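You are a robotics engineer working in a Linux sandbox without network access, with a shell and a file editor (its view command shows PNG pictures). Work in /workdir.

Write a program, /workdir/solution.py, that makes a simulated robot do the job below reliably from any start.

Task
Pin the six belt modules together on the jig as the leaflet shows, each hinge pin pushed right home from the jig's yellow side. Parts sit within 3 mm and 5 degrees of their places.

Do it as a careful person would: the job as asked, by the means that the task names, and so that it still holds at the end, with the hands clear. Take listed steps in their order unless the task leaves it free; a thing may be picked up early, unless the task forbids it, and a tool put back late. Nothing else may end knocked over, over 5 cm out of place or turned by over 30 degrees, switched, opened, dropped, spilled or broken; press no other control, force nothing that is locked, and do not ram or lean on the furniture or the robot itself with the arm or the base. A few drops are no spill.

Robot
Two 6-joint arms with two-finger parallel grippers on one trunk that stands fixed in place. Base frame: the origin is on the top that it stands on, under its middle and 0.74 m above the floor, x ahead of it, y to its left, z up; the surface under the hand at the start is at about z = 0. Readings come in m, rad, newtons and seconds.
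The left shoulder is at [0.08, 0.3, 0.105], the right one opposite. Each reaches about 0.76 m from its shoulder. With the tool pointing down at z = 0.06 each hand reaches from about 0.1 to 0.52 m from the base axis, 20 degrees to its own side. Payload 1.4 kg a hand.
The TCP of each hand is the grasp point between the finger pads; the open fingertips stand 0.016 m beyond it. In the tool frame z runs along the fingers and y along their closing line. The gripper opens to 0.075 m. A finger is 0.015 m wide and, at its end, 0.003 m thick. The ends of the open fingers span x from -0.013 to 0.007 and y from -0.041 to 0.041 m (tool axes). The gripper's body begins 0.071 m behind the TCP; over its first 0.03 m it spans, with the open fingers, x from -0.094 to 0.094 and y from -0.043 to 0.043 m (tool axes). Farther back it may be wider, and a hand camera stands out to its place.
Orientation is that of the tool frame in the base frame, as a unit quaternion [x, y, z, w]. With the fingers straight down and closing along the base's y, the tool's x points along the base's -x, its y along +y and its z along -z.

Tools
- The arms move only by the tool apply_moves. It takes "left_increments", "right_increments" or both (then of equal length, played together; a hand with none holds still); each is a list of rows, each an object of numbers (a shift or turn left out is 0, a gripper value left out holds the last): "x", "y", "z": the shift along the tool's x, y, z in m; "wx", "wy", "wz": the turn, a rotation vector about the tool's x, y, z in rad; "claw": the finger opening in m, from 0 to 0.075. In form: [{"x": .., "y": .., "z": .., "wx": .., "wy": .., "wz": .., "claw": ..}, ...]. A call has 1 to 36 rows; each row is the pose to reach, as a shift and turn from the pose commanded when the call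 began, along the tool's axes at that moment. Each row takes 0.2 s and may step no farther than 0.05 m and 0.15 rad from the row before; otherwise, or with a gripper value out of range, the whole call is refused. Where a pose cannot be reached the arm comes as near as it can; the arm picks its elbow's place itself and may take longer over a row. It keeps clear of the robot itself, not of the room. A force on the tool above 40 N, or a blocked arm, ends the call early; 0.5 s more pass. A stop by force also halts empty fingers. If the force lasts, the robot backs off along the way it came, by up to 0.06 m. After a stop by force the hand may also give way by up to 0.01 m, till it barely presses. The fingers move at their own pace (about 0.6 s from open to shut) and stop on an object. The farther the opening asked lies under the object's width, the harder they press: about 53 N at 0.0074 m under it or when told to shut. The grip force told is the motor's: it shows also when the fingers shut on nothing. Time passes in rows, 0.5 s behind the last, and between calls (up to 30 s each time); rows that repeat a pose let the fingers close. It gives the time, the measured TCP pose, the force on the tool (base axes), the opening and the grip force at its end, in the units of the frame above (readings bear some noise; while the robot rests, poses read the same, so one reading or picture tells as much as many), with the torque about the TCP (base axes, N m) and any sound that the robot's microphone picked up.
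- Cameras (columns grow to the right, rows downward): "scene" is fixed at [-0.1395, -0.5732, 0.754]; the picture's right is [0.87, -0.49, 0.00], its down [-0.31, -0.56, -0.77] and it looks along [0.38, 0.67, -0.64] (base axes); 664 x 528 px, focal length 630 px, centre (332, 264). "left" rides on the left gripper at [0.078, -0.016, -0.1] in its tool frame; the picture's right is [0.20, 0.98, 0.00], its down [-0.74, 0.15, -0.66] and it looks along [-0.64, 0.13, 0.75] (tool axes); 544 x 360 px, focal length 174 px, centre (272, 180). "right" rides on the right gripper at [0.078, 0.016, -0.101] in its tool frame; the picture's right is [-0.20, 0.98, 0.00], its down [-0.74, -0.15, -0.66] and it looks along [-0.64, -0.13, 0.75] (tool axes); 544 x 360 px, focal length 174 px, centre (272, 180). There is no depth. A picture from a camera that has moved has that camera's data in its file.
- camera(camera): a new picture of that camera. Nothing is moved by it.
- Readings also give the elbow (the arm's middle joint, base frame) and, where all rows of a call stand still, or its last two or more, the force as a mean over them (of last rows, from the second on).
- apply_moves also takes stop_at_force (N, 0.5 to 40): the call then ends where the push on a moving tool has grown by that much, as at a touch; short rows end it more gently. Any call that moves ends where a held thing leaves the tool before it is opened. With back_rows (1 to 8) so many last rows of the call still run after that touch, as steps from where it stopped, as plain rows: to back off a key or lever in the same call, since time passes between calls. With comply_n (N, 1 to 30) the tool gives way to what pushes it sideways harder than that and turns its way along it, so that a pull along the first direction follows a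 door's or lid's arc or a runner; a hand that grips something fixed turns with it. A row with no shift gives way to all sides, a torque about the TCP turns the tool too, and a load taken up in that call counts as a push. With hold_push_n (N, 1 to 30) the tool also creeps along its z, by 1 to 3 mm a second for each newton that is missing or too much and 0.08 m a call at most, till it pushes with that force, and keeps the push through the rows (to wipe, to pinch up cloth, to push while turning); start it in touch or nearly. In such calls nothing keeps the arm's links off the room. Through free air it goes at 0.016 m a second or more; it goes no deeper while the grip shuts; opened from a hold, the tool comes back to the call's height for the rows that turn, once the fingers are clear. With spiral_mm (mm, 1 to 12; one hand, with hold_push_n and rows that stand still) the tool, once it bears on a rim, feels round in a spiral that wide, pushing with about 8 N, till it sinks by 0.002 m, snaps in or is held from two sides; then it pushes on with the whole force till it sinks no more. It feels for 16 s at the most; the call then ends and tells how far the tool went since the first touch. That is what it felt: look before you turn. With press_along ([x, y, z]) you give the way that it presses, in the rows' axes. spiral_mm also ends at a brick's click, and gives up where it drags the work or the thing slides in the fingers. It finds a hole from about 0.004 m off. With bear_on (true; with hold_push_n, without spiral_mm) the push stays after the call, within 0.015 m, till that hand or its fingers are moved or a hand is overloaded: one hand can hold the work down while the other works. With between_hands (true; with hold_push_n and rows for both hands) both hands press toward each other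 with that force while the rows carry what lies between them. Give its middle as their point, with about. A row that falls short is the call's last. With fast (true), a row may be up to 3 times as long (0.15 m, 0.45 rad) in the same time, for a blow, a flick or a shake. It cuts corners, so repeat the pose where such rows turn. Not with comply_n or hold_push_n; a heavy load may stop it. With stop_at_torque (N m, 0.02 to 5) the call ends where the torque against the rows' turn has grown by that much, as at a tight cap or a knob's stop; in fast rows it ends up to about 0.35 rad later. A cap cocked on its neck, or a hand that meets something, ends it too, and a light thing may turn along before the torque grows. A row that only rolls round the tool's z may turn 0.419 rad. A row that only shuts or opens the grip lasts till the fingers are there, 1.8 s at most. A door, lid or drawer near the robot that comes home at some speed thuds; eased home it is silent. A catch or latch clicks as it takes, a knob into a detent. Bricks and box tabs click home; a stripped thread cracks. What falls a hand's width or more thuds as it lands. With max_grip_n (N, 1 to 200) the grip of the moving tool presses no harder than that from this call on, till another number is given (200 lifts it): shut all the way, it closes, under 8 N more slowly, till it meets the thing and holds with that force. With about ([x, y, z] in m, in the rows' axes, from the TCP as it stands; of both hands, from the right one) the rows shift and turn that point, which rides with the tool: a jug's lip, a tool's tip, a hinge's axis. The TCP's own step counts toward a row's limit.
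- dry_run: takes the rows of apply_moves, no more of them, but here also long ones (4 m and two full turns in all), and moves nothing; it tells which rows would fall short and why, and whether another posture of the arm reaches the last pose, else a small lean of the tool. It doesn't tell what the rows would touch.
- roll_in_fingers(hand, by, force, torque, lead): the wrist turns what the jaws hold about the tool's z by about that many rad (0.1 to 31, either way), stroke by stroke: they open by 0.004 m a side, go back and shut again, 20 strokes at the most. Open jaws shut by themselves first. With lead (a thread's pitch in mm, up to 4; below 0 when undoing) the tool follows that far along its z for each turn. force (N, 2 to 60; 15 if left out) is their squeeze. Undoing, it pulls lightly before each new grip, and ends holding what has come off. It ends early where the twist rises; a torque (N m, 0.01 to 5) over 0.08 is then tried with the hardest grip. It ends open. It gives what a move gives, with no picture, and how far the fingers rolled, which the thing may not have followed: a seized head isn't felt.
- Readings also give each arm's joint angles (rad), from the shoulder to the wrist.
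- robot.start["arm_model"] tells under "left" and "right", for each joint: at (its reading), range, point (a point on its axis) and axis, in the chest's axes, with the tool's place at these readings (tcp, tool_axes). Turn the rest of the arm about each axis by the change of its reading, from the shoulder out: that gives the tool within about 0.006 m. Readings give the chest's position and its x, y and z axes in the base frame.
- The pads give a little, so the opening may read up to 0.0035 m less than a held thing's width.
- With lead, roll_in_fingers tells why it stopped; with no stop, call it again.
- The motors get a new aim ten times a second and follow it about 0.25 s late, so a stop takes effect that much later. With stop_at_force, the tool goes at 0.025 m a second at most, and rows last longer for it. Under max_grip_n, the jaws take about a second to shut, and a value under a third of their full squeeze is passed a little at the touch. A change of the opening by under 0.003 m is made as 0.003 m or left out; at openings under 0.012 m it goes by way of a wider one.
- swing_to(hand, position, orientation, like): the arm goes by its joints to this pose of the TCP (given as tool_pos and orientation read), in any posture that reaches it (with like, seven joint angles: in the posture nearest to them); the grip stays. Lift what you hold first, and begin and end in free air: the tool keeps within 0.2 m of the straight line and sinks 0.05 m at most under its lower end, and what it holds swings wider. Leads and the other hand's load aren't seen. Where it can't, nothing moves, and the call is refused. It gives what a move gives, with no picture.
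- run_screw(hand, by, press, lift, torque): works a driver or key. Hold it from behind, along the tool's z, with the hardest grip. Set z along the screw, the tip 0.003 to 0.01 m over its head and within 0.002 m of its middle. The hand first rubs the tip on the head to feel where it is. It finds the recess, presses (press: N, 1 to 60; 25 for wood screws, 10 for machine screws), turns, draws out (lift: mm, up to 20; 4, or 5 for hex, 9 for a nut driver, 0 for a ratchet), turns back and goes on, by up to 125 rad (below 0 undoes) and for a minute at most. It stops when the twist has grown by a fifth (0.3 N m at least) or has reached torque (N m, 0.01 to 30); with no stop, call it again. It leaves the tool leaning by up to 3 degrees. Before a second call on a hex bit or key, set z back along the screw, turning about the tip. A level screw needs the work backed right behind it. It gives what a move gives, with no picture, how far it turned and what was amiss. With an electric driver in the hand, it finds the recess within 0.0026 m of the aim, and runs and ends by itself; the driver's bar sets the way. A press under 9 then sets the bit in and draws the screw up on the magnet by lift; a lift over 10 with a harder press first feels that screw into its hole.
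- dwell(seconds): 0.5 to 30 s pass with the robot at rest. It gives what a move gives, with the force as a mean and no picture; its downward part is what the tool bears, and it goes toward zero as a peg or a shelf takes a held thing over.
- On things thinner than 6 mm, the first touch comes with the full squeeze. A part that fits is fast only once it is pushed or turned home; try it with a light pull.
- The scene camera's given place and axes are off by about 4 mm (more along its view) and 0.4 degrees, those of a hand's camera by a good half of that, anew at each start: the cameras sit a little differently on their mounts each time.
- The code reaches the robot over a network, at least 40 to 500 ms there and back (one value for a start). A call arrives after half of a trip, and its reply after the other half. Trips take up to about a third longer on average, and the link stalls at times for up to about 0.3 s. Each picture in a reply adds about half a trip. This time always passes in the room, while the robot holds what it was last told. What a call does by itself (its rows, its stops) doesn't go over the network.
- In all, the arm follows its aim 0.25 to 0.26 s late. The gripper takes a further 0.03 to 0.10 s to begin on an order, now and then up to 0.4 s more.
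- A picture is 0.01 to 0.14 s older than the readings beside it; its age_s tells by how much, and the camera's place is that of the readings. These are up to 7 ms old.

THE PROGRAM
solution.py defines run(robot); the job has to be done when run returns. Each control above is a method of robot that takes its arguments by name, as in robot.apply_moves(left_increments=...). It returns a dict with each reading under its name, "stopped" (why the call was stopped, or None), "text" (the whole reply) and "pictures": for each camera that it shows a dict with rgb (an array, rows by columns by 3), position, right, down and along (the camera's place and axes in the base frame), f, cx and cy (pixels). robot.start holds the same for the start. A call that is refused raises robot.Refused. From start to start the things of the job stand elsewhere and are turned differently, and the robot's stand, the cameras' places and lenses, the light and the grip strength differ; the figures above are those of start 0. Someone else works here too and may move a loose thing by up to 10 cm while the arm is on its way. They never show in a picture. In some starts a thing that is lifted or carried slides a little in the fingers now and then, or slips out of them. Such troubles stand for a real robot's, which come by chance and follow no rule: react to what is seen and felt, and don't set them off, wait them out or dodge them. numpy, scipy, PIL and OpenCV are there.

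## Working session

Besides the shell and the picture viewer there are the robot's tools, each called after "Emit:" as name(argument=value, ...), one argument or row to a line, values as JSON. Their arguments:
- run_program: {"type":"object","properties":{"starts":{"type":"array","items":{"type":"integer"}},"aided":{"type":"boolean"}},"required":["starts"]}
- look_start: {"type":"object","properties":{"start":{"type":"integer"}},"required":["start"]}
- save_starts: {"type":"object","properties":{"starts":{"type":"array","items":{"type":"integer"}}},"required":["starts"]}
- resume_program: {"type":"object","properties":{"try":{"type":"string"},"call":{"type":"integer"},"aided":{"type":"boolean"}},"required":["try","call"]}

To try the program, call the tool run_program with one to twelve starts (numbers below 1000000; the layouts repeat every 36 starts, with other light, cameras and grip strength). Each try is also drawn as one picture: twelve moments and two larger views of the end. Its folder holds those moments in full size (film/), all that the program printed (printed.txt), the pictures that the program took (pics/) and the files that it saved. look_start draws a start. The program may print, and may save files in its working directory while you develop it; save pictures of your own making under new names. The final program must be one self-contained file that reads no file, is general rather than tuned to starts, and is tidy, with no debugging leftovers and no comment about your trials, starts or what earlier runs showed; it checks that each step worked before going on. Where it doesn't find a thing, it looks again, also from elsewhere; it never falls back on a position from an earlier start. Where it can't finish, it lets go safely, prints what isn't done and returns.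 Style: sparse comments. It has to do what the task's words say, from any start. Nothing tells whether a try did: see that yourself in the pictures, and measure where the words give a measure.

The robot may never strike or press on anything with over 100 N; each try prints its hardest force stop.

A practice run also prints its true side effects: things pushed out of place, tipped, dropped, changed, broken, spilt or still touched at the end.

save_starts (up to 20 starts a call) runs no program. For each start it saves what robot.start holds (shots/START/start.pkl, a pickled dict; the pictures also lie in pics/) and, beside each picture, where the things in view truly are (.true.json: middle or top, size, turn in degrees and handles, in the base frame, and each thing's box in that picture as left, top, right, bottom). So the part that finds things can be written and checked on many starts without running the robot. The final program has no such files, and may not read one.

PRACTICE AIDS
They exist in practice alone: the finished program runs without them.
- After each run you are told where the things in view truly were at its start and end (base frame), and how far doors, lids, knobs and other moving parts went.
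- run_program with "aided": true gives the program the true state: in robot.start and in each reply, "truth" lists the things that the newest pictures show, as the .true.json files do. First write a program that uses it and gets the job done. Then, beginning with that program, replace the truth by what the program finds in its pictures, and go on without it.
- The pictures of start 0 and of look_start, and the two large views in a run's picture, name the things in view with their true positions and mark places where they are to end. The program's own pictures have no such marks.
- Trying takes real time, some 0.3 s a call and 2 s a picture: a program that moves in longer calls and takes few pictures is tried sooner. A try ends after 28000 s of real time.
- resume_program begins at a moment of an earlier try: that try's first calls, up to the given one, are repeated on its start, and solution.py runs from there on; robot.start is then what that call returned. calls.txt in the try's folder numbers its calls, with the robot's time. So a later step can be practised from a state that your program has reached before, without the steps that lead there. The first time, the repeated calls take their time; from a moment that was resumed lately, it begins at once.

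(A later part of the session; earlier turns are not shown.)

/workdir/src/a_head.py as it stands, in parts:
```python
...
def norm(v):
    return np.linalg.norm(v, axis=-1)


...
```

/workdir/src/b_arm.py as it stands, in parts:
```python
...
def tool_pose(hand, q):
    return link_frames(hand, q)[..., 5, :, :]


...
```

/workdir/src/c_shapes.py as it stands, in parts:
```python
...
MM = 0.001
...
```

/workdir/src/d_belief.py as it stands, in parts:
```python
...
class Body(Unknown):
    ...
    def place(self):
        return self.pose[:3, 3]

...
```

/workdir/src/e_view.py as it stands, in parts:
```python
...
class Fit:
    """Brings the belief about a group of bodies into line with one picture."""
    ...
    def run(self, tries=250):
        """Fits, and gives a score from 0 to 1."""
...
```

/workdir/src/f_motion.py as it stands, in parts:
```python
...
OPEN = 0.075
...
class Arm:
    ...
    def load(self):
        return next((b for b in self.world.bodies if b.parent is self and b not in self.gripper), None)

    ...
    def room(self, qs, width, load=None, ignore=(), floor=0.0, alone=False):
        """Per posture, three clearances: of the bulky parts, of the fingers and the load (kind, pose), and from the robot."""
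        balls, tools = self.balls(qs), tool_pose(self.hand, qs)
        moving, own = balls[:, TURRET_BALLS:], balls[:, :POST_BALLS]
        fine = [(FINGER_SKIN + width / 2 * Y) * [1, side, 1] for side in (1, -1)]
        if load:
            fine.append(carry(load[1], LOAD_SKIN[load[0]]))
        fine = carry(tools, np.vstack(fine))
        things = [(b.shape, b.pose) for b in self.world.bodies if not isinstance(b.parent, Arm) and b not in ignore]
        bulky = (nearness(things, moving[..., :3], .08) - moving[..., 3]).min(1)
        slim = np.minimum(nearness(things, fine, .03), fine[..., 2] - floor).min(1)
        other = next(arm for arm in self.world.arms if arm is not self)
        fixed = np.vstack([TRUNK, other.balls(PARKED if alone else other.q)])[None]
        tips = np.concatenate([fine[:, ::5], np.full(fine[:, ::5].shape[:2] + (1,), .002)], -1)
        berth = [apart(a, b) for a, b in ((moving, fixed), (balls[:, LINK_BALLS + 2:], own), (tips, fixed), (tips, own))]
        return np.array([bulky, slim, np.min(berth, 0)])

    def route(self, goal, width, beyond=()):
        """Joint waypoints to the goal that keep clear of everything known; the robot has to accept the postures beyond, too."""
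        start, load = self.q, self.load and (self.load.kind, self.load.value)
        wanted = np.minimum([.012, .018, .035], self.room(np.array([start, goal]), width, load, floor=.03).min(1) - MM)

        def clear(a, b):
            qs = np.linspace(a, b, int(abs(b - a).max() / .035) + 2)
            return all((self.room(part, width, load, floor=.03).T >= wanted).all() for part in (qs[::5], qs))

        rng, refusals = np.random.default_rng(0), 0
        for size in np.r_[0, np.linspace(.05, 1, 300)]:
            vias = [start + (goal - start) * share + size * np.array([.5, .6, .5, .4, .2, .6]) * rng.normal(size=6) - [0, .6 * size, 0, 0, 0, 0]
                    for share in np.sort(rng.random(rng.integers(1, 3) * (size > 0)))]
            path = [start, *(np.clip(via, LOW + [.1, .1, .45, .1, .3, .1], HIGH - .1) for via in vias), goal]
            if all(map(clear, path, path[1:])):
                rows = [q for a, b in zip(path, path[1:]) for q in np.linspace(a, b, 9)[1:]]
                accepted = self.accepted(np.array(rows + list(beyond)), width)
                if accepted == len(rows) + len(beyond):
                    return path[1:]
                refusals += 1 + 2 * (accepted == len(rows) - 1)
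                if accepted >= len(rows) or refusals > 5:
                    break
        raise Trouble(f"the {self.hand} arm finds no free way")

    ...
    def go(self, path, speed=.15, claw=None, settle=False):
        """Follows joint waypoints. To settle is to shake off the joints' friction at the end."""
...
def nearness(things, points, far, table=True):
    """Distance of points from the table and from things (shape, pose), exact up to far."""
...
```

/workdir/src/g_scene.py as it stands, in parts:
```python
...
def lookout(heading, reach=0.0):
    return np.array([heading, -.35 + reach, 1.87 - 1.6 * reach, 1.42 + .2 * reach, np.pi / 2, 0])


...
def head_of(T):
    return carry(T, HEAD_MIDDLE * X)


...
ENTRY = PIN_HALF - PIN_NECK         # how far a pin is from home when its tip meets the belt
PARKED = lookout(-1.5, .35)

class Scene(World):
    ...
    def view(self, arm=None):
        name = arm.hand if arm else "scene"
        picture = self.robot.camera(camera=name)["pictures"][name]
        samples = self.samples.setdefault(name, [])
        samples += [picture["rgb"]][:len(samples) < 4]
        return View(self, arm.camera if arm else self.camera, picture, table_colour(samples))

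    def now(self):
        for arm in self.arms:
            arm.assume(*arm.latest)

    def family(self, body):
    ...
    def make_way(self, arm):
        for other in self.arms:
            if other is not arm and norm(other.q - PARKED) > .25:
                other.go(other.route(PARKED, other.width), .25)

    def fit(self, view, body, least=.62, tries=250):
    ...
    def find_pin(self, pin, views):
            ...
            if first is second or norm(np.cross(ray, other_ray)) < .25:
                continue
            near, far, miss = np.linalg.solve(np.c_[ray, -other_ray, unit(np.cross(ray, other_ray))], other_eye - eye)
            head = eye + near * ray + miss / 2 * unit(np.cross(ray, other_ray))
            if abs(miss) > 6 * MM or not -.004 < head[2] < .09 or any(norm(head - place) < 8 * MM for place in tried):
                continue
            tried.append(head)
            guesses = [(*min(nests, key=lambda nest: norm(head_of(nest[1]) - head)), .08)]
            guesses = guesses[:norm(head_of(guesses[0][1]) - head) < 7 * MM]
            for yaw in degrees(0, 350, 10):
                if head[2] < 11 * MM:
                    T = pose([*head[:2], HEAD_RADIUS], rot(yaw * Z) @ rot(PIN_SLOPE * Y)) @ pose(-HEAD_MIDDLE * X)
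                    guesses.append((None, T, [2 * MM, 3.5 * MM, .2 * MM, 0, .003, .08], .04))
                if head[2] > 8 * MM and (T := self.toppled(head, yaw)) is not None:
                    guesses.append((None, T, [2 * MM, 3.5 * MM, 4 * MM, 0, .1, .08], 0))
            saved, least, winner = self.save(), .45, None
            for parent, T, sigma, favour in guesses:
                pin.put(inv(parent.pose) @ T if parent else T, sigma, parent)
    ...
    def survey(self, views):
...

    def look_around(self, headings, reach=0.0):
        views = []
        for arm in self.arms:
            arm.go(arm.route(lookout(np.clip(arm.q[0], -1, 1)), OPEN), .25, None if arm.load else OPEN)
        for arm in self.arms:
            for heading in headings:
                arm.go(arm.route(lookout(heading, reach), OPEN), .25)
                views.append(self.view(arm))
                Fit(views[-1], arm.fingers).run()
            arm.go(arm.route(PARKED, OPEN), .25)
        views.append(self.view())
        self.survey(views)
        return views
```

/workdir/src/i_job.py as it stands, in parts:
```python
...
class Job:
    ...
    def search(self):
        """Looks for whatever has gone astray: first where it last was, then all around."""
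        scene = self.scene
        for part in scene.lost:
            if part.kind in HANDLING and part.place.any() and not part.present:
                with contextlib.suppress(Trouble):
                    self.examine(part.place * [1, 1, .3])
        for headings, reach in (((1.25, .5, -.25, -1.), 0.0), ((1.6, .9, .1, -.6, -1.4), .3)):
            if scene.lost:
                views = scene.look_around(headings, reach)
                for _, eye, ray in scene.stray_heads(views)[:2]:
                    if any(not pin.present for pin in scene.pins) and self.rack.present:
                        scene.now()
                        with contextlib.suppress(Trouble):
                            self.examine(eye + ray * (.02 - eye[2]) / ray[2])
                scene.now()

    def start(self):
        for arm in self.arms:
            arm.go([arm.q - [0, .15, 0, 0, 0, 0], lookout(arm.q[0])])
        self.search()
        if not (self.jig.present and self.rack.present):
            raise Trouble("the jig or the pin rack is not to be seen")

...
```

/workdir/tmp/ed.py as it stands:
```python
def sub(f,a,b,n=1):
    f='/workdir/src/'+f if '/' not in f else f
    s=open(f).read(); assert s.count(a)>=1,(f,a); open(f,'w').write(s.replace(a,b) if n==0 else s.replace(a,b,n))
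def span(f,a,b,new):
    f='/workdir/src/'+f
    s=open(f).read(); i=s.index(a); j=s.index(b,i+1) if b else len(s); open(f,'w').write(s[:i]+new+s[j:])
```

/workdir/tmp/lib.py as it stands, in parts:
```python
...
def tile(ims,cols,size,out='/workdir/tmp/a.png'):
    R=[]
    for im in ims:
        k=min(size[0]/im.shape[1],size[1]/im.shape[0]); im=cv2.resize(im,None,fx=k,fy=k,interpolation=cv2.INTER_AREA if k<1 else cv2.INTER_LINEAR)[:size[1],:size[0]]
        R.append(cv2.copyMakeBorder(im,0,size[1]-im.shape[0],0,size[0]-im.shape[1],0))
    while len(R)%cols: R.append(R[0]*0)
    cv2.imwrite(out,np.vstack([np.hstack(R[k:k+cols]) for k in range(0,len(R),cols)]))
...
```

```bash
cd /workdir && cat src/c_shapes.py src/d_belief.py
```

```text
# ---------------------------------------------------------------- shapes (drawn in mm)

MM = 0.001
TABLE, WHITE, BLUE, YELLOW, ORANGE, DARK, STEEL, OTHER = range(8)


def box(x0, x1, y0, y1, z0, z1):
    return np.array(list(itertools.product((x0, x1), (y0, y1), (z0, z1))), float)


def lathe(profile, y=0.0, sides=16):
    angles = (np.arange(sides) + .5) * 2 * np.pi / sides
    return np.array([(x, y + 1.006 * r * np.cos(a), 1.006 * r * np.sin(a)) for x, r in profile for a in angles])


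class Solid:
    """A convex piece of one colour."""

    def __init__(self, corners, colour, outlined=True):
        self.corners, self.colour, self.edges = corners * MM, colour, []
        hull = ConvexHull(self.corners)
        self.planes = np.unique(hull.equations.round(7), axis=0)
        self.centre = self.corners.mean(0)
        self.radius = norm(self.corners - self.centre).max()
        normals = hull.equations[:, :3]
        for i, k in itertools.product(range(len(normals) * outlined), range(3)):
            j = hull.neighbors[i, k]
            if j > i and normals[i] @ normals[j] < .9999:
                self.edges.append((*self.corners[np.delete(hull.simplices[i], k)], normals[i], normals[j]))

    def outside(self, points):
        """A lower bound of the distance; below zero inside."""
        beyond = norm(np.maximum(np.maximum(self.corners.min(0) - points, points - self.corners.max(0)), 0))
        return np.maximum((points @ self.planes[:, :3].T + self.planes[:, 3]).max(-1), np.where(beyond > 0, beyond, -1))

    def entry(self, origin, rays):
        slope = rays @ self.planes[:, :3].T
        with np.errstate(divide="ignore", invalid="ignore"):
            t = -(self.planes[:, :3] @ origin + self.planes[:, 3]) / slope
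        near, far = np.where(slope < 0, t, 0).max(1), np.where(slope > 0, t, np.inf).min(1)
        return np.where(near < far - 1e-4, near, np.inf)


class Shape:
    """Solids with sample points on their edges, and coarser blocks to keep clear of."""

    def __init__(self, solids, blocks=(), spacing=1.5 * MM):
        self.solids, self.blocks = solids, [Solid(b, OTHER, False) for b in blocks]
        self.corners = np.vstack([s.corners for s in solids])
        samples = [np.zeros((0, 13))]
        for solid in solids:
            twins = [s for s in solids if s is not solid and s.colour == solid.colour]
            rows = [np.r_[a + (b - a) * (k + .5) / n, unit(b - a), n1, n2, norm(b - a) / n]
                    for a, b, n1, n2 in solid.edges for n in [round(norm(b - a) / spacing)] for k in range(n)]
            rows = np.reshape(rows, (-1, 13))
            for twin in twins:
                rows = rows[twin.outside(rows[:, :3]) > 1e-5]
            samples.append(rows)
        self.points, self.tangents, self.faces_a, self.faces_b, lengths = np.split(np.vstack(samples), [3, 6, 9, 12], 1)
        self.lengths = lengths[:, 0]


def module_shape(colour):
    """x runs along the hinges; the origin is the middle of the slot."""
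    solids, blocks = [], [box(-27.5, 27.5, -10.2, 10.2, -8, 8)]
    for turn in ([1, 1, 1], [-1, -1, 1]):
        solids += [Solid(box(11, 27.5, -10.2, 10.2, -7.9, 7.9) * turn, colour),
                   Solid(box(-11, 11, 5, 10.2, -7.9, 7.9) * turn, colour)]
        for x in (23.3, 4.65, -14.):
            solids += [Solid(lathe([(x - 4.2, 7.6), (x + 4.2, 7.6)], 19.1) * turn, colour),
                       Solid(box(x - 4.2, x + 4.2, 10.2, 19.1, -7.45, 7.45) * turn, colour, False)]
        blocks.append(lathe([(-18.2, 7.8), (27.5, 7.8)], 19.1, 8) * turn)
    if colour == BLUE:
        blocks.append(box(-26.8, 26.8, -2.3, 2.3, 7.9, 35.9))
        solids.append(Solid(blocks[-1], colour))
    return Shape(solids, blocks)


def jig_shape():
    blocks = [box(-29.6, 29.6, -149.7, 149.7, 0, 5.1), box(-17.9, 17.9, -124.6, 124.6, 5.1, 35.2)]
    solids = [Solid(b, DARK) for b in blocks]
    solids += [Solid(box(-29.7, -17.9, -125, 125, 5.1, 5.3), YELLOW), Solid(box(-18.1, -17.9, -125, 125, 5.7, 29.5), YELLOW)]
    for y in PEGS / MM:
        peg = np.vstack([box(-10.5, 10.5, -4.5, 4.5, 35.2, 43.2), box(-8.65, 8.65, -2.7, 2.7, 49.4, 49.4)])
        solids.append(Solid(peg + y * Y, STEEL))
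    return Shape(solids, blocks + [box(-10.5, 10.5, -99.5, 99.5, 35.2, 49.4)], 2 * MM)


def pin_shape():
    """x runs from the head to the tip."""
    head, shaft = [(-34, 6), (-22, 6)], [(-22, 2.58), (28, 2.58), (34, 1.2)]
    return Shape([Solid(lathe(head), ORANGE), Solid(lathe(shaft, sides=12), STEEL)],
                 [lathe(head, sides=8), lathe(shaft, sides=8)], 1.0 * MM)


def rack_shape():
    blocks = [box(-23.5, 23.5, -104.4, 104.4, 0, 4.5), box(-23.5, -17.5, -104.4, 104.4, 4.5, 18),
              box(17.5, 23.5, -104.4, 104.4, 4.5, 18)]
    lugs = [box(-23.5, -17.5, -6.5, 6.5, 18, 23) + y * Y for y in CRADLES[:, 1] / MM]
    return Shape([Solid(b, DARK) for b in blocks], blocks + lugs, 2 * MM)


def leaflet_shape():
    """The printed side faces -x; the origin is the middle of its foot."""
    prism = np.array([(x, y, z) for y in (-210, 210) for x, z in ((0, 0), (193, 0), (116, 265), (108, 265))], float)
    return Shape([Solid(prism, OTHER, False)], [prism])


def finger_shape(side):
    """In the tool's axes, with the pad at y = 0."""
    cuts = [[(6, 0, 14.2), (6, 2.7, 14.2), (-5.8, 0, 13.3), (-5.8, 2.7, 13.3)],
            [(6.4, .7, -12.8), (6.4, 7.3, -12.8), (-29.6, .9, -12.8), (-29.6, 3.6, -12.8)],
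            [(6.4, 3.4, -54.5), (6.4, 24.8, -54.5), (-57.5, 2.3, -54.5), (-57.5, 5, -54.5)]]
    solids = [Solid(np.array(a + b) * [1, side, 1], DARK) for a, b in zip(cuts, cuts[1:])]
    blocks = [np.array(cuts[0] + cuts[1]), np.vstack([box(-31, 6.4, 1, 9, -12.8, -12.8), box(-60, 6.4, 3, 25, -54.5, -54.5)])]
    return Shape(solids + [Solid(box(-60, 8, 1, 27, -71, -54.5) * [1, side, 1], DARK, False)], blocks, 2 * MM)


PEGS = (2.5 - np.arange(6)) * 38 * MM
HINGES = (PEGS[1:] + PEGS[:-1]) / 2
BELT = (WHITE, BLUE, WHITE, WHITE, BLUE, WHITE)     # the leaflet's order, from the left
BELT_HEIGHT, BELT_HALF_WIDTH, MODULE_HALF_HEIGHT = 43.2 * MM, 27.5 * MM, 8 * MM
PIN_HALF, PIN_NECK, HEAD_MIDDLE, HEAD_RADIUS = 34 * MM, -22 * MM, -28 * MM, 6 * MM
CRADLES = np.array([(-3.4, y, 21) for y in (86, 41, 0, -45, -86)]) * MM

SHAPES = {WHITE: module_shape(WHITE), BLUE: module_shape(BLUE), ORANGE: pin_shape(), "jig": jig_shape(),
          "rack": rack_shape(), "leaflet": leaflet_shape(), "finger+": finger_shape(1), "finger-": finger_shape(-1),
          "palm": Shape([Solid(box(-94, 12, -45, 45, -92, -57), DARK, False)])}


# ---------------------------------------------------------------- what is believed to be where

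class Unknown:
    """Six numbers of the belief."""

    def __init__(self, world, value, sigma):
        self.world, self.value = world, value
        self.slot = slice(len(world.cov), len(world.cov) + 6)
        world.cov = np.pad(world.cov, (0, 6))
        world.unknowns.append(self)
        self.forget(sigma)

    def forget(self, sigma):
        self.fade(0.0, sigma)

    def fade(self, kept, sigma):
        cov = self.world.cov
        cov[self.slot] *= kept
        cov[:, self.slot] *= kept
        self.doubt(np.sqrt(1 - kept ** 2) * np.asarray(sigma))

    def doubt(self, sigma):
        self.world.cov[self.slot, self.slot] += np.diag(np.square(sigma))

    def shift(self, step):
        self.value = self.value + step


class Body(Unknown):
    """A pose on a parent (a body, an arm, or None for the table), uncertain in its own axes."""

    def __init__(self, world, kind, T, sigma, parent=None):
        super().__init__(world, T, sigma)
        self.kind, self.parent, self.present = kind, parent, kind is not None

    @property
    def shape(self):
        return SHAPES[self.kind]

    @property
    def pose(self):
        return self.value if self.parent is None else self.parent.pose @ self.value

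    @property
    def place(self):
        return self.pose[:3, 3]

    def put(self, T, sigma, parent=None):
        self.value, self.parent, self.present = T, parent, True
        self.forget(sigma)

    def shift(self, step):
        self.value = self.value @ pose(step[:3], rot(step[3:]))

    def sway(self):
        """How the body moves, as a twist about the base origin, with each number of the belief."""
        H = np.zeros((6, len(self.world.cov))) if self.parent is None else self.parent.sway()
        H[:, self.slot] += twist_at(self.place) @ np.kron(np.eye(2), self.pose[:3, :3])
        return H


def twist_at(point):
    A = np.eye(6)
    A[:3, 3:] = skew(point)
    return A


def spread(along, up, tilt, yaw):
    return np.array([along, along, up, tilt, tilt, yaw])


class World:
    def __init__(self):
        self.cov, self.unknowns, self.arms = np.zeros((0, 0)), [], []

    @property
    def bodies(self):
        return [u for u in self.unknowns if isinstance(u, Body) and u.present]

    def shift(self, step):
        for unknown in self.unknowns:
            if step[unknown.slot].any():
                unknown.shift(step[unknown.slot])

    def save(self):
        return self.cov.copy(), [dict(vars(u)) for u in self.unknowns]

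    def restore(self, saved):
        self.cov = saved[0].copy()
        for unknown, state in zip(self.unknowns, saved[1]):
            vars(unknown).update(state)


def cast(bodies, origin, rays):
    """For unit rays: the distance to what is hit first, its colour and its number in bodies (-1: none)."""
    with np.errstate(divide="ignore"):
        depth = np.where(rays[:, 2] < 0, (-MM - origin[2]) / rays[:, 2], 9.0)
    colour, owner = np.where(rays[:, 2] < 0, TABLE, OTHER), np.full(len(rays), -1)
    for number, body in enumerate(bodies):
        T = inv(body.pose)
        start, local = carry(T, origin), rays @ T[:3, :3].T
        for solid in body.shape.solids:
            toward = solid.centre - start
            near = np.flatnonzero((local @ toward) ** 2 > toward @ toward - solid.radius ** 2)
            if len(near):
                entry = solid.entry(start, local[near])
                first = entry < depth[near]
                depth[near[first]], colour[near[first]], owner[near[first]] = entry[first], solid.colour, number
    return depth, colour, owner
```

```bash
cd /workdir && cat src/e_view.py; cat tmp/ed.py; cat tmp/lib.py; cat tmp/tb.py; ls tmp shots | head -120
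```

```text
# ---------------------------------------------------------------- pictures

def ramp(value, zero, one):
    return np.clip((value - zero) / (one - zero), 0, 1)


def table_colour(images):
    pixels = np.vstack([image.reshape(-1, 3)[::7] for image in images]) + 4.0
    red, blue = np.log(pixels[:, 1] / pixels[:, 0]), np.log(pixels[:, 1] / pixels[:, 2])
    green = (pixels[:, 1] > 45) & (red > .05) & (blue > 0) & (red + blue > .25) & (red + blue < 1.2)
    return np.median(pixels[green], 0) - 4 if green.sum() > 500 else np.array([102., 123., 105.])


def colour_maps(rgb, table):
    """How well each pixel suits each colour, judged against the table's green."""
    logs = np.log((cv2.GaussianBlur(rgb.astype(np.float32), (0, 0), .6) + 8) / np.float32(table + 8))
    a, b, light = logs[..., 0] - logs[..., 1], logs[..., 2] - logs[..., 1], logs.mean(-1)
    blue, orange = ramp(b - a, .2, .45), ramp(a, .42, .6) * ramp(b, .15, 0)
    yellow = ramp(b, -.12, -.35) * (1 - orange) * ramp(a, .1, .2)
    plain = np.clip(1 - blue - orange - yellow, 0, 1)
    green = plain * ramp(a + b, .21, .11) * ramp(light, -1.2, -.7) * ramp(light, .65, .45)
    grey = plain - green
    white = grey * (.6 + .4 * ramp(light, -.9, .1)) * ramp(light, -1.5, -1.)
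    return np.stack([green, white, blue, yellow, orange, grey * ramp(light, .1, -.4), grey + .4 * green, np.full_like(a, .5)])


class View:
    """A picture with the camera that took it and how the arms stood."""

    def __init__(self, world, camera, picture, table):
        self.world, self.camera, self.rgb = world, camera, picture["rgb"]
        self.focal, self.centre = picture["f"], np.array([picture["cx"], picture["cy"]]) - .5
        self.size = np.array(self.rgb.shape[1::-1])
        self.postures = [(arm.read, arm.width) for arm in world.arms]
        self.maps = colour_maps(self.rgb, table)
        root = np.sqrt(self.rgb.astype(np.float32) / 255)
        light = root @ np.float32([.3, .59, .11])
        self.tones = np.dstack([light, root[..., 0] - light, root[..., 2] - light])
        self.blurred = {}
        self.open = self.unhidden()

    def recall(self):
        for arm, posture in zip(self.world.arms, self.postures):
            arm.assume(*posture)

    def pixels(self, seen):
        return seen[..., :2] / np.maximum(seen[..., 2:], .005) * self.focal + self.centre

    def project(self, points):
        return self.pixels(carry(inv(self.camera.pose), points))

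    def rays(self, uv):
        return unit(np.c_[(uv - self.centre) / self.focal, np.ones(len(uv))]) @ self.camera.pose[:3, :3].T

    def ground(self, uv, height):
        """Where a pixel's ray meets a level plane."""
        ray, origin = self.rays(np.array([uv]))[0], self.camera.place
        return origin + ray * (height - origin[2]) / min(ray[2], -.02)

    def inside(self, uv, border=0):
        return ((uv >= border) & (uv <= self.size - 1 - border)).all(-1)

    def at(self, image, uv, *layer):
        u, v = np.moveaxis(np.clip(uv + .5, 0, self.size - 1).astype(np.int32), -1, 0)
        return image[(*layer, v, u)]

    def soft(self, blur):
        if blur not in self.blurred:
            self.blurred[blur] = np.stack([cv2.GaussianBlur(m, (0, 0), blur) for m in self.maps]) if blur else self.maps
        return self.blurred[blur]

    def outline(self, body):
        mask = np.zeros(self.rgb.shape[:2], np.uint8)
        T = inv(self.camera.pose) @ body.pose
        for solid in body.shape.solids:
            seen = carry(T, solid.corners)
            if seen[:, 2].max() > .01:
                cv2.fillConvexPoly(mask, cv2.convexHull(self.pixels(seen).round().astype(np.int32)), 1)
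        return mask

    def unhidden(self):
        """Where no arm but the camera's own gripper may stand in the way."""
        mask = np.ones(self.rgb.shape[:2], np.uint8)
        balls = [TRUNK] + [arm.balls(arm.q)[:LINK_BALLS if arm is self.camera.parent else None] for arm in self.world.arms]
        for *place, radius in np.vstack(balls):
            seen = carry(inv(self.camera.pose), place)
            if seen[2] > 1.2 * radius:
                rim = cv2.convexHull(self.pixels(seen + radius * BALL).round().astype(np.int32))
                cv2.fillConvexPoly(mask, rim, 0)
        return mask > 0

    def beyond_gripper(self, group=()):
        """The open part of the picture, less the own gripper and its load unless these are looked at."""
        arm, mask = self.camera.parent, self.open
        if arm is not None and not any(body.parent is arm for body in group):
            for body in self.world.bodies:
                if body.parent is arm:
                    mask = mask & (cv2.dilate(self.outline(body), np.ones((3, 3))) == 0)
        return mask

    def blobs(self, colour, height, least):
        """Patches of a colour as (place, area, share of table around), reckoned on a level plane."""
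        free = self.beyond_gripper()
        strong = self.maps[colour] > (.88 if colour == WHITE else .5)
        mask = cv2.morphologyEx((strong & free).astype(np.uint8), cv2.MORPH_CLOSE, np.ones((3, 3)))
        _, _, stats, middles = cv2.connectedComponentsWithStats(mask)
        found = []
        for pixels, uv in zip(stats[1:, 4], middles[1:]):
            if pixels >= 4:
                place, right, down = (self.ground(uv + step, height) for step in ([0, 0], [1, 0], [0, 1]))
                area = pixels * norm(np.cross(right - place, down - place))
                if area > least and -.1 < place[0] < .75 and abs(place[1]) < .9:
                    ring = self.project(place * [1, 1, 0] + .05 * RING)
                    ring = ring[self.inside(ring) & self.at(free, ring)]
                    found.append((place, area, self.at(self.maps[TABLE], ring).sum() / max(len(ring), 1)))
        return found


RING = np.array([(np.cos(a), np.sin(a), 0) for a in np.arange(24) * np.pi / 12])
BALL = unit(np.array([p for p in itertools.product((-1, 0, 1), repeat=3) if any(p)], float))


class Fit:
    """Brings the belief about a group of bodies into line with one picture."""

    def __init__(self, view, group):
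        self.view, self.group, self.world = view, group, view.world
        self.others = [body for body in self.world.bodies if body not in group]
        self.open = view.beyond_gripper(group)
        self.step = np.zeros(len(self.world.cov))
        self.rng = np.random.default_rng(0)

    def move(self, step):
        self.world.shift(step)
        self.step += step

    def patches(self, count):
        """Points on the group and just around it, with the colours that they should show."""
        view, origin = self.view, self.view.camera.place
        shape = np.max([view.outline(body) for body in self.group], 0)
        rim = int(np.clip(np.sqrt(shape.sum()) / 7, 2, 12))
        v, u = np.nonzero(cv2.dilate(shape, cv2.getStructuringElement(cv2.MORPH_ELLIPSE, (2 * rim + 1,) * 2)))
        rays = view.rays(np.c_[u, v][self.rng.permutation(len(u))[:count]])
        depth, colour, owner = cast(self.group, origin, rays)
        own = owner >= 0
        if own.sum() < 8:
            return None
        nearest = (rays @ rays[own].T).argmax(1)
        depth = np.where(own, depth, np.minimum(depth, depth[own][nearest]))
        behind, backdrop, _ = cast(self.others, origin, rays)
        keep = (behind > depth - MM) & (own | (backdrop != OTHER))
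        colour = np.where(own, colour, backdrop)[keep]
        kinds = colour + 8 * own[keep]
        weight = np.bincount(kinds)[kinds] ** -.5
        return (origin + rays * depth[:, None])[keep], colour, weight / max(weight.sum(), 1e-9), own[keep]

    def agreement(self, uv, colour, weight, blur):
        seen = weight * (self.view.inside(uv) & self.view.at(self.open, uv))
        return (dot(seen, self.view.at(self.view.soft(blur), uv, colour)) + .35 * (1 - seen.sum(-1))), seen.sum(-1)

    def search(self, tries):
        """Cross-entropy search on the colours, within the present doubt."""
        view = self.view
        H = self.group[0].sway() - view.camera.sway()
        values, vectors = np.linalg.eigh(H @ self.world.cov @ H.T)
        vectors, roots = vectors[:, values > 1e-12], np.sqrt(values[values > 1e-12])
        to_state = self.world.cov @ H.T @ vectors / roots
        where, scatter = np.zeros(len(roots)), 1.3 * np.eye(len(roots))
        for _ in range(3):
            found = self.patches(600)
            if found is None or not len(found[0]):
                return
            points, colour, weight, _ = found
            T, twists = inv(view.camera.pose), (vectors * roots).T
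            flow = np.float32((twists[:, None, :3] + np.cross(twists[:, None, 3:], points)) @ T[:3, :3].T)
            seen, best = np.float32(carry(T, points)), np.zeros(len(roots))
            for _ in range(4):
                steps = best + self.rng.normal(size=(tries, len(roots))) @ scatter.T
                steps[0] = best
                uv = view.pixels(seen + np.tensordot(np.float32(steps), flow, 1))
                reach = np.median(norm(uv - uv[0]))
                if reach < .8:
                    break
                score = self.agreement(uv, colour, weight, int(2 ** np.clip(np.log2(reach / 4) // 1, -1, 3)))[0]
                elite = steps[np.argsort(.002 * dot(steps + where, steps + where) - score)[:tries // 14]]
                best = elite[:len(elite) // 2].mean(0)
                scatter = np.linalg.cholesky(.8 * np.atleast_2d(np.cov(elite.T)) + .2 * scatter @ scatter.T)
                tries = min(tries, 250)
            self.move(to_state @ best)
            where += best
            if reach < .8:
                return

    def edges(self):
        """Per body, the edge samples in sight and the colours on their two sides."""
        view, origin, found = self.view, self.view.camera.place, []
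        for body in self.group:
            shape, T = body.shape, body.pose
            sight = shape.points - carry(inv(T), origin)
            a, b = dot(shape.faces_a, sight) < 0, dot(shape.faces_b, sight) < 0
            ahead = (carry(T, shape.points) - origin) @ view.camera.pose[:3, 2] > .02
            index = np.flatnonzero(ahead & ((a != b) | (a & b & (dot(shape.faces_a, shape.faces_b) < .85))))
            uv = self.lay(body, index)[1]
            index = index[view.inside(uv, 4) & view.at(self.open, uv)]
            points, uv, normal, length = self.lay(body, index)
            rays = view.rays(np.vstack([uv, uv - 1.3 * normal, uv + 1.3 * normal]))
            depth, colour, owner = (x.reshape(3, -1) for x in cast(self.group + self.others, origin, rays))
            distance = norm(points - origin)
            crowded = ((owner[1:] >= len(self.group)) & (depth[1:] < distance - 3 * MM)).any(0)
            keep = (depth[0] > distance - .8 * MM) & ~crowded
            found.append((body, index[keep], colour[1:, keep], np.minimum(length[keep], 3)))
        return found

    def lay(self, body, index):
        shape, T = body.shape, body.pose
        points = carry(T, shape.points[index])
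        uv = self.view.project(points)
        along = (self.view.project(points + 1e-4 * shape.tangents[index] @ T[:3, :3].T) - uv) / 1e-4
        return points, uv, unit(along)[:, ::-1] * [1, -1], norm(along) * shape.lengths[index]

    def trace(self, uv, normal, colours, reach):
        """The likeliest edge on each normal, and the trust in it."""
        view, offsets = self.view, np.arange(-reach - 1, reach + 1.01, .5)
        line, profile = uv[:, None] + offsets[:, None] * normal[:, None], 0
        for side in (-.8, 0, .8):
            spots = np.float32(line + side * normal[:, None, ::-1] * [-1, 1])
            profile += cv2.remap(view.tones, spots[..., 0], spots[..., 1], cv2.INTER_LINEAR, borderMode=cv2.BORDER_REPLICATE) / 3
        slope, offsets = norm(profile[:, 3:] - profile[:, :-3]), offsets[1:-2] + .25
        before, here, after = slope[:, :-2], slope[:, 1:-1], slope[:, 2:]
        offsets = offsets[1:-1] + .25 * np.clip((before - after) / np.minimum(before - 2 * here + after, -1e-6), -1, 1)
        suits = 1
        for colour, side in zip(colours, (-1.6, 1.6)):
            spots = uv[:, None] + (offsets + side)[..., None] * normal[:, None]
            suits = suits * (.2 + .8 * view.at(view.maps, spots, colour[:, None]))
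        trust = ((here >= before) & (here > after)) * ramp(here, .02, .08) * np.sqrt(suits)
        pick = np.arange(len(uv)), (trust * np.exp(-.5 * (offsets / (.6 * reach)) ** 2)).argmax(1)
        return uv + offsets[pick][:, None] * normal, trust[pick]

    def refine(self, reaches):
        """Iterated Kalman update on the edges; gives the share of them that were found."""
        view, cov = self.view, self.world.cov
        for k, reach in enumerate(reaches):
            if k in (0, len(reaches) - 2):
                edges = [edge for edge in self.edges() if len(edge[1])]
            marks = []
            for body, index, colours, length in edges:
                _, uv, normal, _ = self.lay(body, index)
                target, trust = self.trace(uv, normal, colours, reach)
                border = np.where(colours[0] != colours[1], 1, .5 if reach < 3 else .1)
                marks.append((body, index, target, normal, trust, length * border))
            for _ in range(2):
                A, b, self.found = np.zeros_like(cov), np.zeros(len(cov)), {}
                T, own = view.camera.pose, view.camera.sway()
                for body, index, target, normal, trust, length in marks:
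                    points = carry(body.pose, body.shape.points[index])
                    seen = carry(inv(T), points)
                    miss = dot(target - view.pixels(seen), normal)
                    pull = np.c_[normal, -dot(normal, seen[:, :2]) / seen[:, 2]] * view.focal / seen[:, 2:] @ T[:3, :3].T
                    J, H = np.c_[pull, np.cross(points, pull)], body.sway() - own
                    weight = length * trust / (1 + (miss / (.33 * reach)) ** 2) / EDGE_NOISE ** 2
                    A += H.T @ (J.T * weight @ J) @ H
                    b += H.T @ (J.T @ (weight * miss))
                    self.found[body] = np.array([dot(length, np.minimum(2 * trust, 1) * (abs(miss) < .8)), length.sum()])
                gain = np.linalg.solve(np.eye(len(cov)) + cov @ A, cov)
                self.move(gain @ (b + A @ self.step) - self.step)
        self.world.cov = (gain + gain.T) / 2
        hits, self.length = sum(self.found.values(), np.zeros(2))
        return hits / max(self.length, 30)

    def run(self, tries=250):
        """Fits, and gives a score from 0 to 1."""
        if tries:
            self.search(tries)
        self.edge_score = self.refine((4, 3, 2, 1.5))
        found, self.colour_score, self.seen = self.patches(1200), 0.0, 0.0
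        if found is not None and len(found[0]):
            points, colour, weight, own = found
            uv = self.view.project(points)
            scores = []
            for part in (own, ~own):
                seen = weight * part * self.view.at(self.open, uv)
                scores.append((dot(seen, self.view.at(self.view.maps, uv, colour)) + 1e-4) / (seen.sum() + 2e-4))
            self.colour_score = min(scores[0], np.mean(scores))
        return np.sqrt(self.edge_score * self.colour_score)


EDGE_NOISE = 2.0    # px, for one px of edge; generous, since neighbours err alike
def sub(f,a,b,n=1):
    f='/workdir/src/'+f if '/' not in f else f
    s=open(f).read(); assert s.count(a)>=1,(f,a); open(f,'w').write(s.replace(a,b) if n==0 else s.replace(a,b,n))
def span(f,a,b,new):
    f='/workdir/src/'+f
    s=open(f).read(); i=s.index(a); j=s.index(b,i+1) if b else len(s); open(f,'w').write(s[:i]+new+s[j:])
import glob,pickle,time,sys,json
exec(compile(''.join(open(f).read() for f in sorted(glob.glob('/workdir/src/[a-x]_*.py'))),'/workdir/solution.py','exec'))
np.set_printoptions(precision=1,suppress=True,linewidth=220)
def unpack(r):
    if 'pictures' in r: r={**r,'pictures':{c:{**p,'rgb':cv2.imdecode(p['rgb'],1)} for c,p in r['pictures'].items()}}
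    return r
class End(Exception): pass
class Replay:
    Refused=KeyError
    def __init__(s,run):
        s.log=pickle.load(open(f'/workdir/runs/{run}/log.pkl','rb')); s.start=unpack(s.log[0][2]); s.k=0
    def __getattr__(s,name):
        def call(**k):
            s.k+=1
            if s.k>=len(s.log) or s.log[s.k][0]!=name: raise End(f'{s.k} {name}')
            return unpack(s.log[s.k][2])
        return call
def overlay(view,bodies,sc=2,gam=.7):
    im=cv2.resize(((view.rgb[:,:,::-1]/255.)**gam*255).astype(np.uint8),None,fx=sc,fy=sc,interpolation=cv2.INTER_CUBIC)
    for b in bodies:
        if b.kind=='leaflet':
            u=(view.project(carry(b.pose,[(0,y,0) for y in np.linspace(-.21,.21,80)]+[(.41*z,y,z) for y in(-.21,.21) for z in np.linspace(0,.26,30)]))+.5)*sc
        else:
            f=Fit(view,[b]); u=(f.lay(b,f.edges()[0][1])[1]+.5)*sc
        for p in u:
            if abs(p).max()<9000: cv2.circle(im,tuple(p.astype(int)),int(sc>=4),(255,0,255),-1)
    return im
def tile(ims,cols,size,out='/workdir/tmp/a.png'):
    R=[]
    for im in ims:
        k=min(size[0]/im.shape[1],size[1]/im.shape[0]); im=cv2.resize(im,None,fx=k,fy=k,interpolation=cv2.INTER_AREA if k<1 else cv2.INTER_LINEAR)[:size[1],:size[0]]
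        R.append(cv2.copyMakeBorder(im,0,size[1]-im.shape[0],0,size[0]-im.shape[1],0))
    while len(R)%cols: R.append(R[0]*0)
    cv2.imwrite(out,np.vstack([np.hstack(R[k:k+cols]) for k in range(0,len(R),cols)]))
def truths(n):
    T={}
    for c in ['scene','left','right']:
        for x in json.load(open(f'/workdir/shots/{n%36}/pics/000_{c}.true.json'))['things']: T[(x['name'],tuple(x['centre']))]=x
    return list(T.values())
def yaw(T): return np.degrees(np.arctan2(T[1,0],T[0,0]))
exec(open('/workdir/tmp/lib.py').read())
ims=[]
for n in range(36):
    class R: start=pickle.load(open(f'/workdir/shots/{n}/start.pkl','rb'))
    sc=Scene(R); P=R.start['pictures']
    xs,ys=np.arange(1.,-.4,-.01),np.arange(1.2,-1.2,-.01); G=np.stack([*np.meshgrid(xs,ys,indexing='ij'),np.zeros((len(xs),len(ys)))],-1)
    top=np.zeros(G.shape,np.uint8)
    for name,cam in (('scene',sc.camera),('left',sc.arms[0].camera),('right',sc.arms[1].camera)):
        v=View(sc,cam,P[name],table_colour([P[name]['rgb']])); seen=carry(inv(cam.pose),G.reshape(-1,3)); uv=v.pixels(seen)
        ok=((seen[:,2]>.05)&v.inside(uv)&v.at(v.beyond_gripper(),uv)).reshape(G.shape[:2]); col=v.at(v.rgb[:,:,::-1],uv).reshape(G.shape); g=v.at(v.maps[TABLE],uv).reshape(G.shape[:2])>.5
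        m=ok&((top.sum(-1)==0)|g); top[m]=col[m]
    top=((top/255.)**.7*255).astype(np.uint8)
    for y in (.3,-.3): cv2.circle(top,(int((1.2-y)*100),94),4,(0,0,255),-1)
    for y in (.6,-.6): cv2.line(top,(int((1.2-y)*100),0),(int((1.2-y)*100),140),(0,255,255),1)
    cv2.putText(top,str(n),(2,14),0,.5,(0,255,255),1); ims.append(top)
tile(ims,6,(260,152))
shots:
0
1
10
11
12
13
14
15
16
17
18
19
2
20
21
22
23
24
25
26
27
28
29
3
30
31
32
33
34
35
4
5
6
7
8
9

tmp:
a.png
an1.py
b.png
c1.py
c2.py
c3.py
c4.py
c5.py
c6.py
c7.py
c8.py
cf.pkl
col.py
d1.py
d2.py
dry.pkl
e1.py
ed.py
f1.py
f17.py
fe.py
fm.py
fp.pkl
fp.py
g1.py
j1.py
j2.py
jp.pkl
jv.pkl
kin.py
lay.py
lf.py
lib.py
lug.py
models.py
o1
o2
pq.py
pq2.py
pq3.py
pr.py
pr2.py
pr3.py
pr4.py
pr5.py
pr6.py
pr7.py
rd.py
s1.py
sheet.py
sheet0.png
sheet1.png
sheet2.png
sheet3.png
sheet4.png
sheet5.png
sl.py
t1.py
t2.py
t3.py
t4.py
tb.py
top.py
tr.py
v.py
w.py
z_pin.py
z_plan.py
z_run_main.py
zoom.py
```

```bash
cd /workdir && cat > tmp/sc6.py <<'EOF'
exec(open('/workdir/tmp/lib.py').read())
ims=[]
for n in [6,8,12,9,17,19,11,14,0,3,2,1]:
    im=cv2.imread(f'/workdir/shots/{n}/pics/000_scene.png'); cv2.putText(im,str(n),(5,30),0,1,(0,255,255),2); ims.append(im)
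tile(ims,4,(480,382))
EOF
python3 tmp/sc6.py
```

```text
(no output)
```

View /workdir/tmp/a.png

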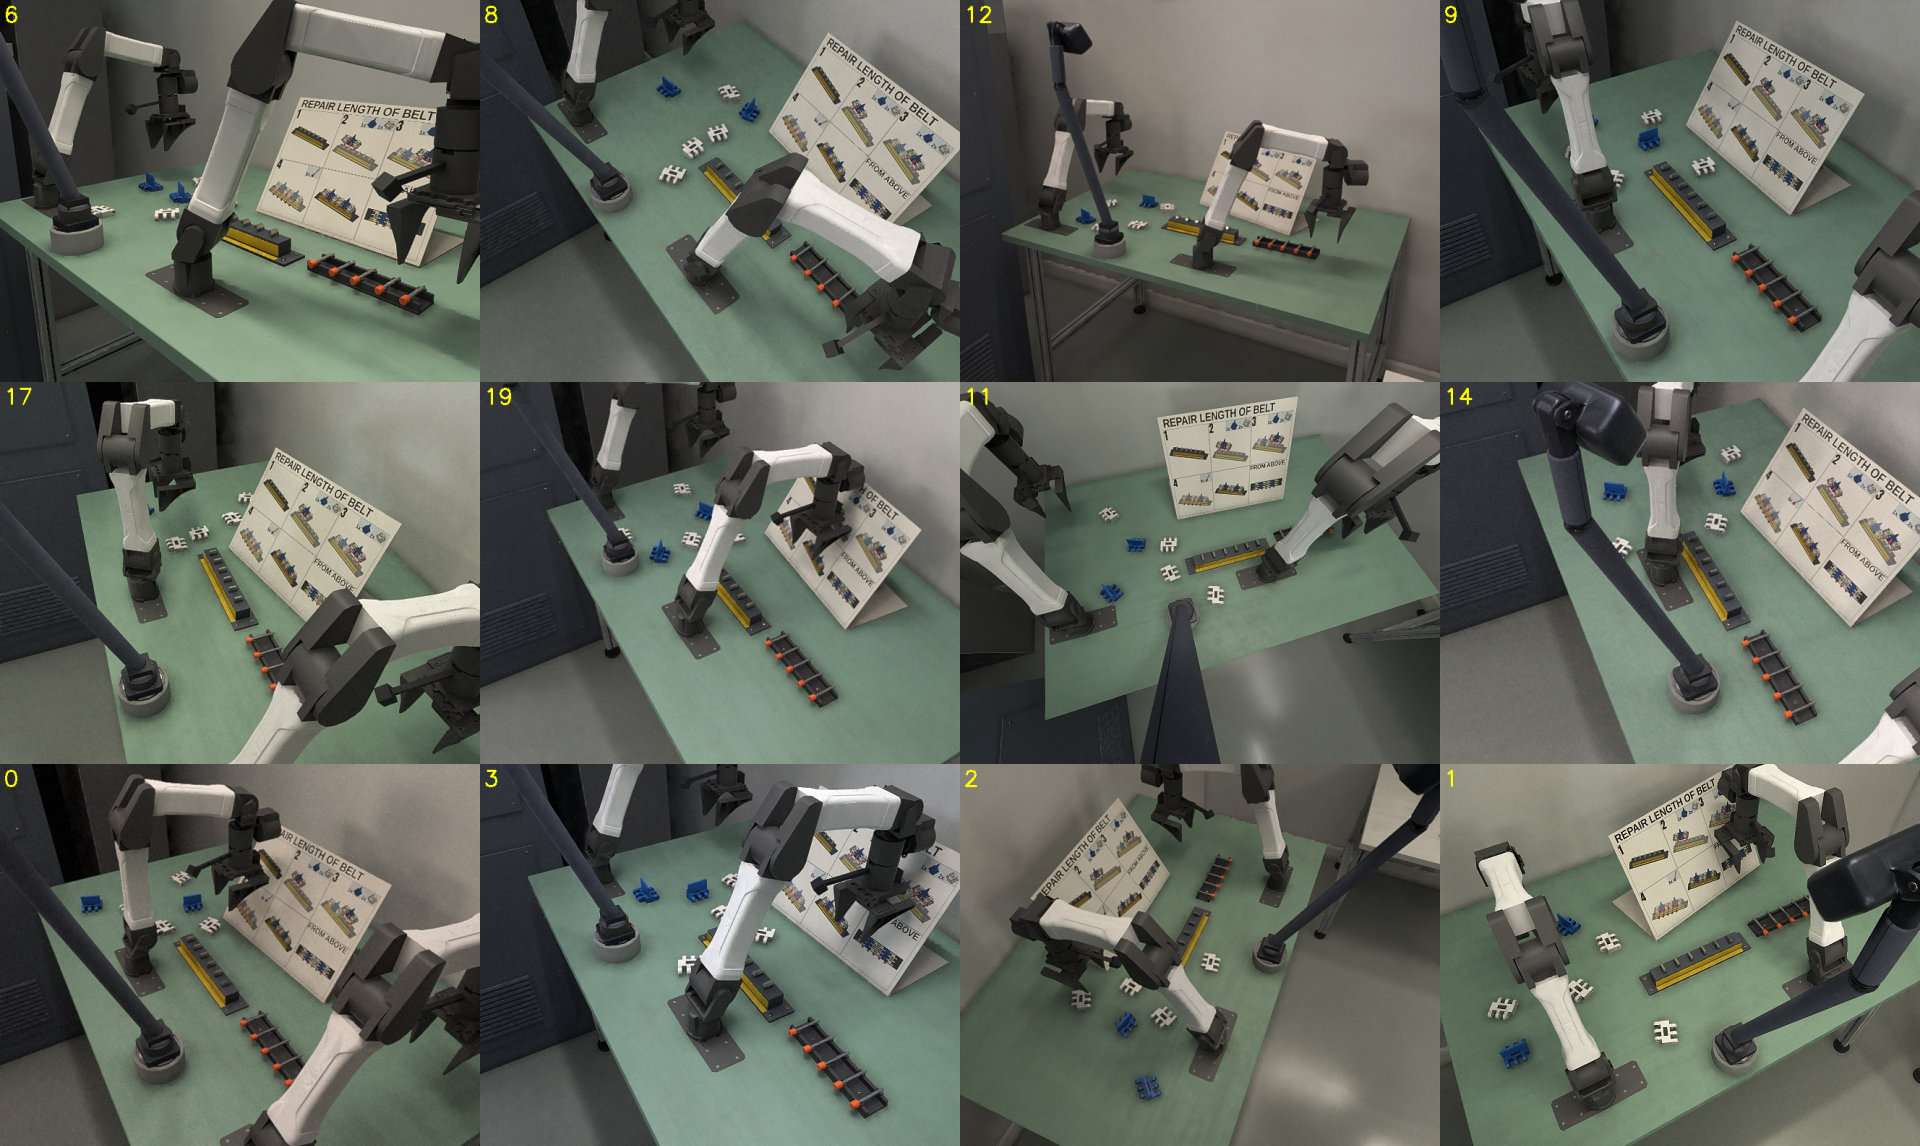

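```bash
cd /workdir && cat > tmp/e2.py <<'EOF'
exec(open('/workdir/tmp/ed.py').read())
sub('f_motion.py','''        bulky = (nearness(things, moving[..., :3], .08) - moving[..., 3]).min(1)
''','''        bulky = (np.minimum(nearness(things, moving[..., :3], .08), self.world.inward(moving)) - moving[..., 3]).min(1)
''')
sub('f_motion.py','other.balls(PARKED if alone else other.q)','other.balls(other.parked if alone else other.q)')
sub('f_motion.py','''    def route(self, goal, width, beyond=()):''','''    def indoors(self, q):
        balls = self.balls(q)
        return (self.world.inward(balls) - balls[:, 3]).min() > .015

    @property
    def parked(self):
        """Turned as far away from the other arm as the room allows."""
        return next(filter(self.indoors, PARKINGS), PARKINGS[-1])

    def park(self):
        if norm(self.q - self.parked) > .25:
            self.go(self.route(self.parked, self.width), .25)

    def route(self, goal, width, beyond=()):''')
sub('g_scene.py','''PARKED = lookout(-1.5, .35)''','''PARKINGS = [lookout(heading, .35) for heading in np.linspace(-1.5, 0, 11)]''')
sub('g_scene.py','''            if other is not arm and norm(other.q - PARKED) > .25:
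                other.go(other.route(PARKED, other.width), .25)
''','''            if other is not arm:
                other.park()

    def inward(self, points):
        """How far points are inside the space over the bench, which has the jig at its middle."""
        x, y = self.jig.place[:2] if self.jig.present else (0, 0)
        half = .72 * self.jig.present
        return np.min([max(x + .42, .56) - points[..., 0], max(y + half, .47) - points[..., 1], points[..., 1] - min(y - half, -.47)], 0)
''')
sub('g_scene.py','''            guesses = guesses[:norm(head_of(guesses[0][1]) - head) < 7 * MM]
''','''            guesses = [guess for guess in guesses if norm(head_of(guess[1]) - head) < 7 * MM]
''')
span('g_scene.py','    def look_around',None,'''    def look_around(self, headings, reach):
        views = []
        for arm in self.arms:
            for q in filter(arm.indoors, (lookout(heading, reach) for heading in headings)):
                with contextlib.suppress(Trouble):
                    self.make_way(arm)
                    arm.go(arm.route(q, OPEN), .25, None if arm.load else OPEN)
                    views.append(self.view(arm))
                    Fit(views[-1], arm.fingers).run()
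        self.make_way(None)
        views.append(self.view())
        self.survey(views)
        return views
''')
sub('i_job.py','(((1.25, .5, -.25, -1.), 0.0), ((1.6, .9, .1, -.6, -1.4), .3))','(((1.25, .5, -.25, -1.), 0.0), ((-.8, -1.4), 0.0), ((1.6, .9, .1, -.6, -1.4), .3))')
sub('i_job.py','''        for arm in self.arms:
            arm.go(arm.route(PARKED, arm.width), .25)
''','''        self.scene.make_way(None)
''')
EOF
python3 tmp/e2.py && cat > tmp/p1.py <<'EOF'
exec(open('/workdir/tmp/lib.py').read())
class R: start=pickle.load(open('/workdir/shots/6/start.pkl','rb'))
sc=Scene(R); a=sc.arms[0]
for h in (1.25,.5,0,-.15,-.25,-.3,-.45,-.6,-.8,-1,-1.5):
    for r in (0,.35):
        b=a.balls(lookout(h,r)); print(h,r,'x',(b[:,0]+b[:,3]).max().round(3),'y',(b[:,1]+b[:,3]).max().round(3),'tcp',tool_pose('left',lookout(h,r))[:3,3]*1e3,a.indoors(lookout(h,r)))
EOF
python3 tmp/p1.py; cat build.sh
```

```text
1.25 0 x 0.19 y 0.417 tcp [115.5 132.9 181.1] True
1.25 0.35 x 0.219 y 0.339 tcp [148.4  34.  249. ] True
0.5 0 x 0.305 y 0.384 tcp [214.6 215.6 181.1] True
0.5 0.35 x 0.385 y 0.341 tcp [306.  165.6 249. ] True
0 0 x 0.335 y 0.357 tcp [236.1 300.  181.1] True
0 0.35 x 0.413 y 0.357 tcp [340.3 300.  249. ] True
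-0.15 0 x 0.332 y 0.392 tcp [234.1 326.3 181.1] True
-0.15 0.35 x 0.409 y 0.406 tcp [337.1 341.9 249. ] True
-0.25 0 x 0.327 y 0.415 tcp [230.6 343.6 181.1] True
-0.25 0.35 x 0.407 y 0.437 tcp [331.6 369.3 249. ] True
-0.3 0 x 0.324 y 0.425 tcp [228.3 352.  181.1] True
-0.3 0.35 x 0.404 y 0.452 tcp [327.8 382.8 249. ] True
-0.45 0 x 0.311 y 0.456 tcp [218.6 376.6 181.1] False
-0.45 0.35 x 0.391 y 0.496 tcp [312.4 421.9 249. ] False
-0.6 0 x 0.296 y 0.484 tcp [205.4 399.4 181.1] False
-0.6 0.35 x 0.371 y 0.536 tcp [291.3 458.3 249. ] False
-0.8 0 x 0.272 y 0.516 tcp [182.7 426.3 181.1] False
-0.8 0.35 x 0.335 y 0.581 tcp [255.3 501.1 249. ] False
-1 0 x 0.239 y 0.539 tcp [155.2 448.2 181.1] False
-1 0.35 x 0.288 y 0.616 tcp [211.4 535.9 249. ] False
-1.5 0 x 0.134 y 0.574 tcp [ 72.5 475.7 181.1] False
-1.5 0.35 x 0.14 y 0.652 tcp [ 79.8 579.6 249. ] False
#!/bin/sh
cd /workdir; cat src/[a-x]_*.py src/y_dev.py src/z_run.py > solution.py; python -c "import ast;ast.parse(open('solution.py').read())"
```

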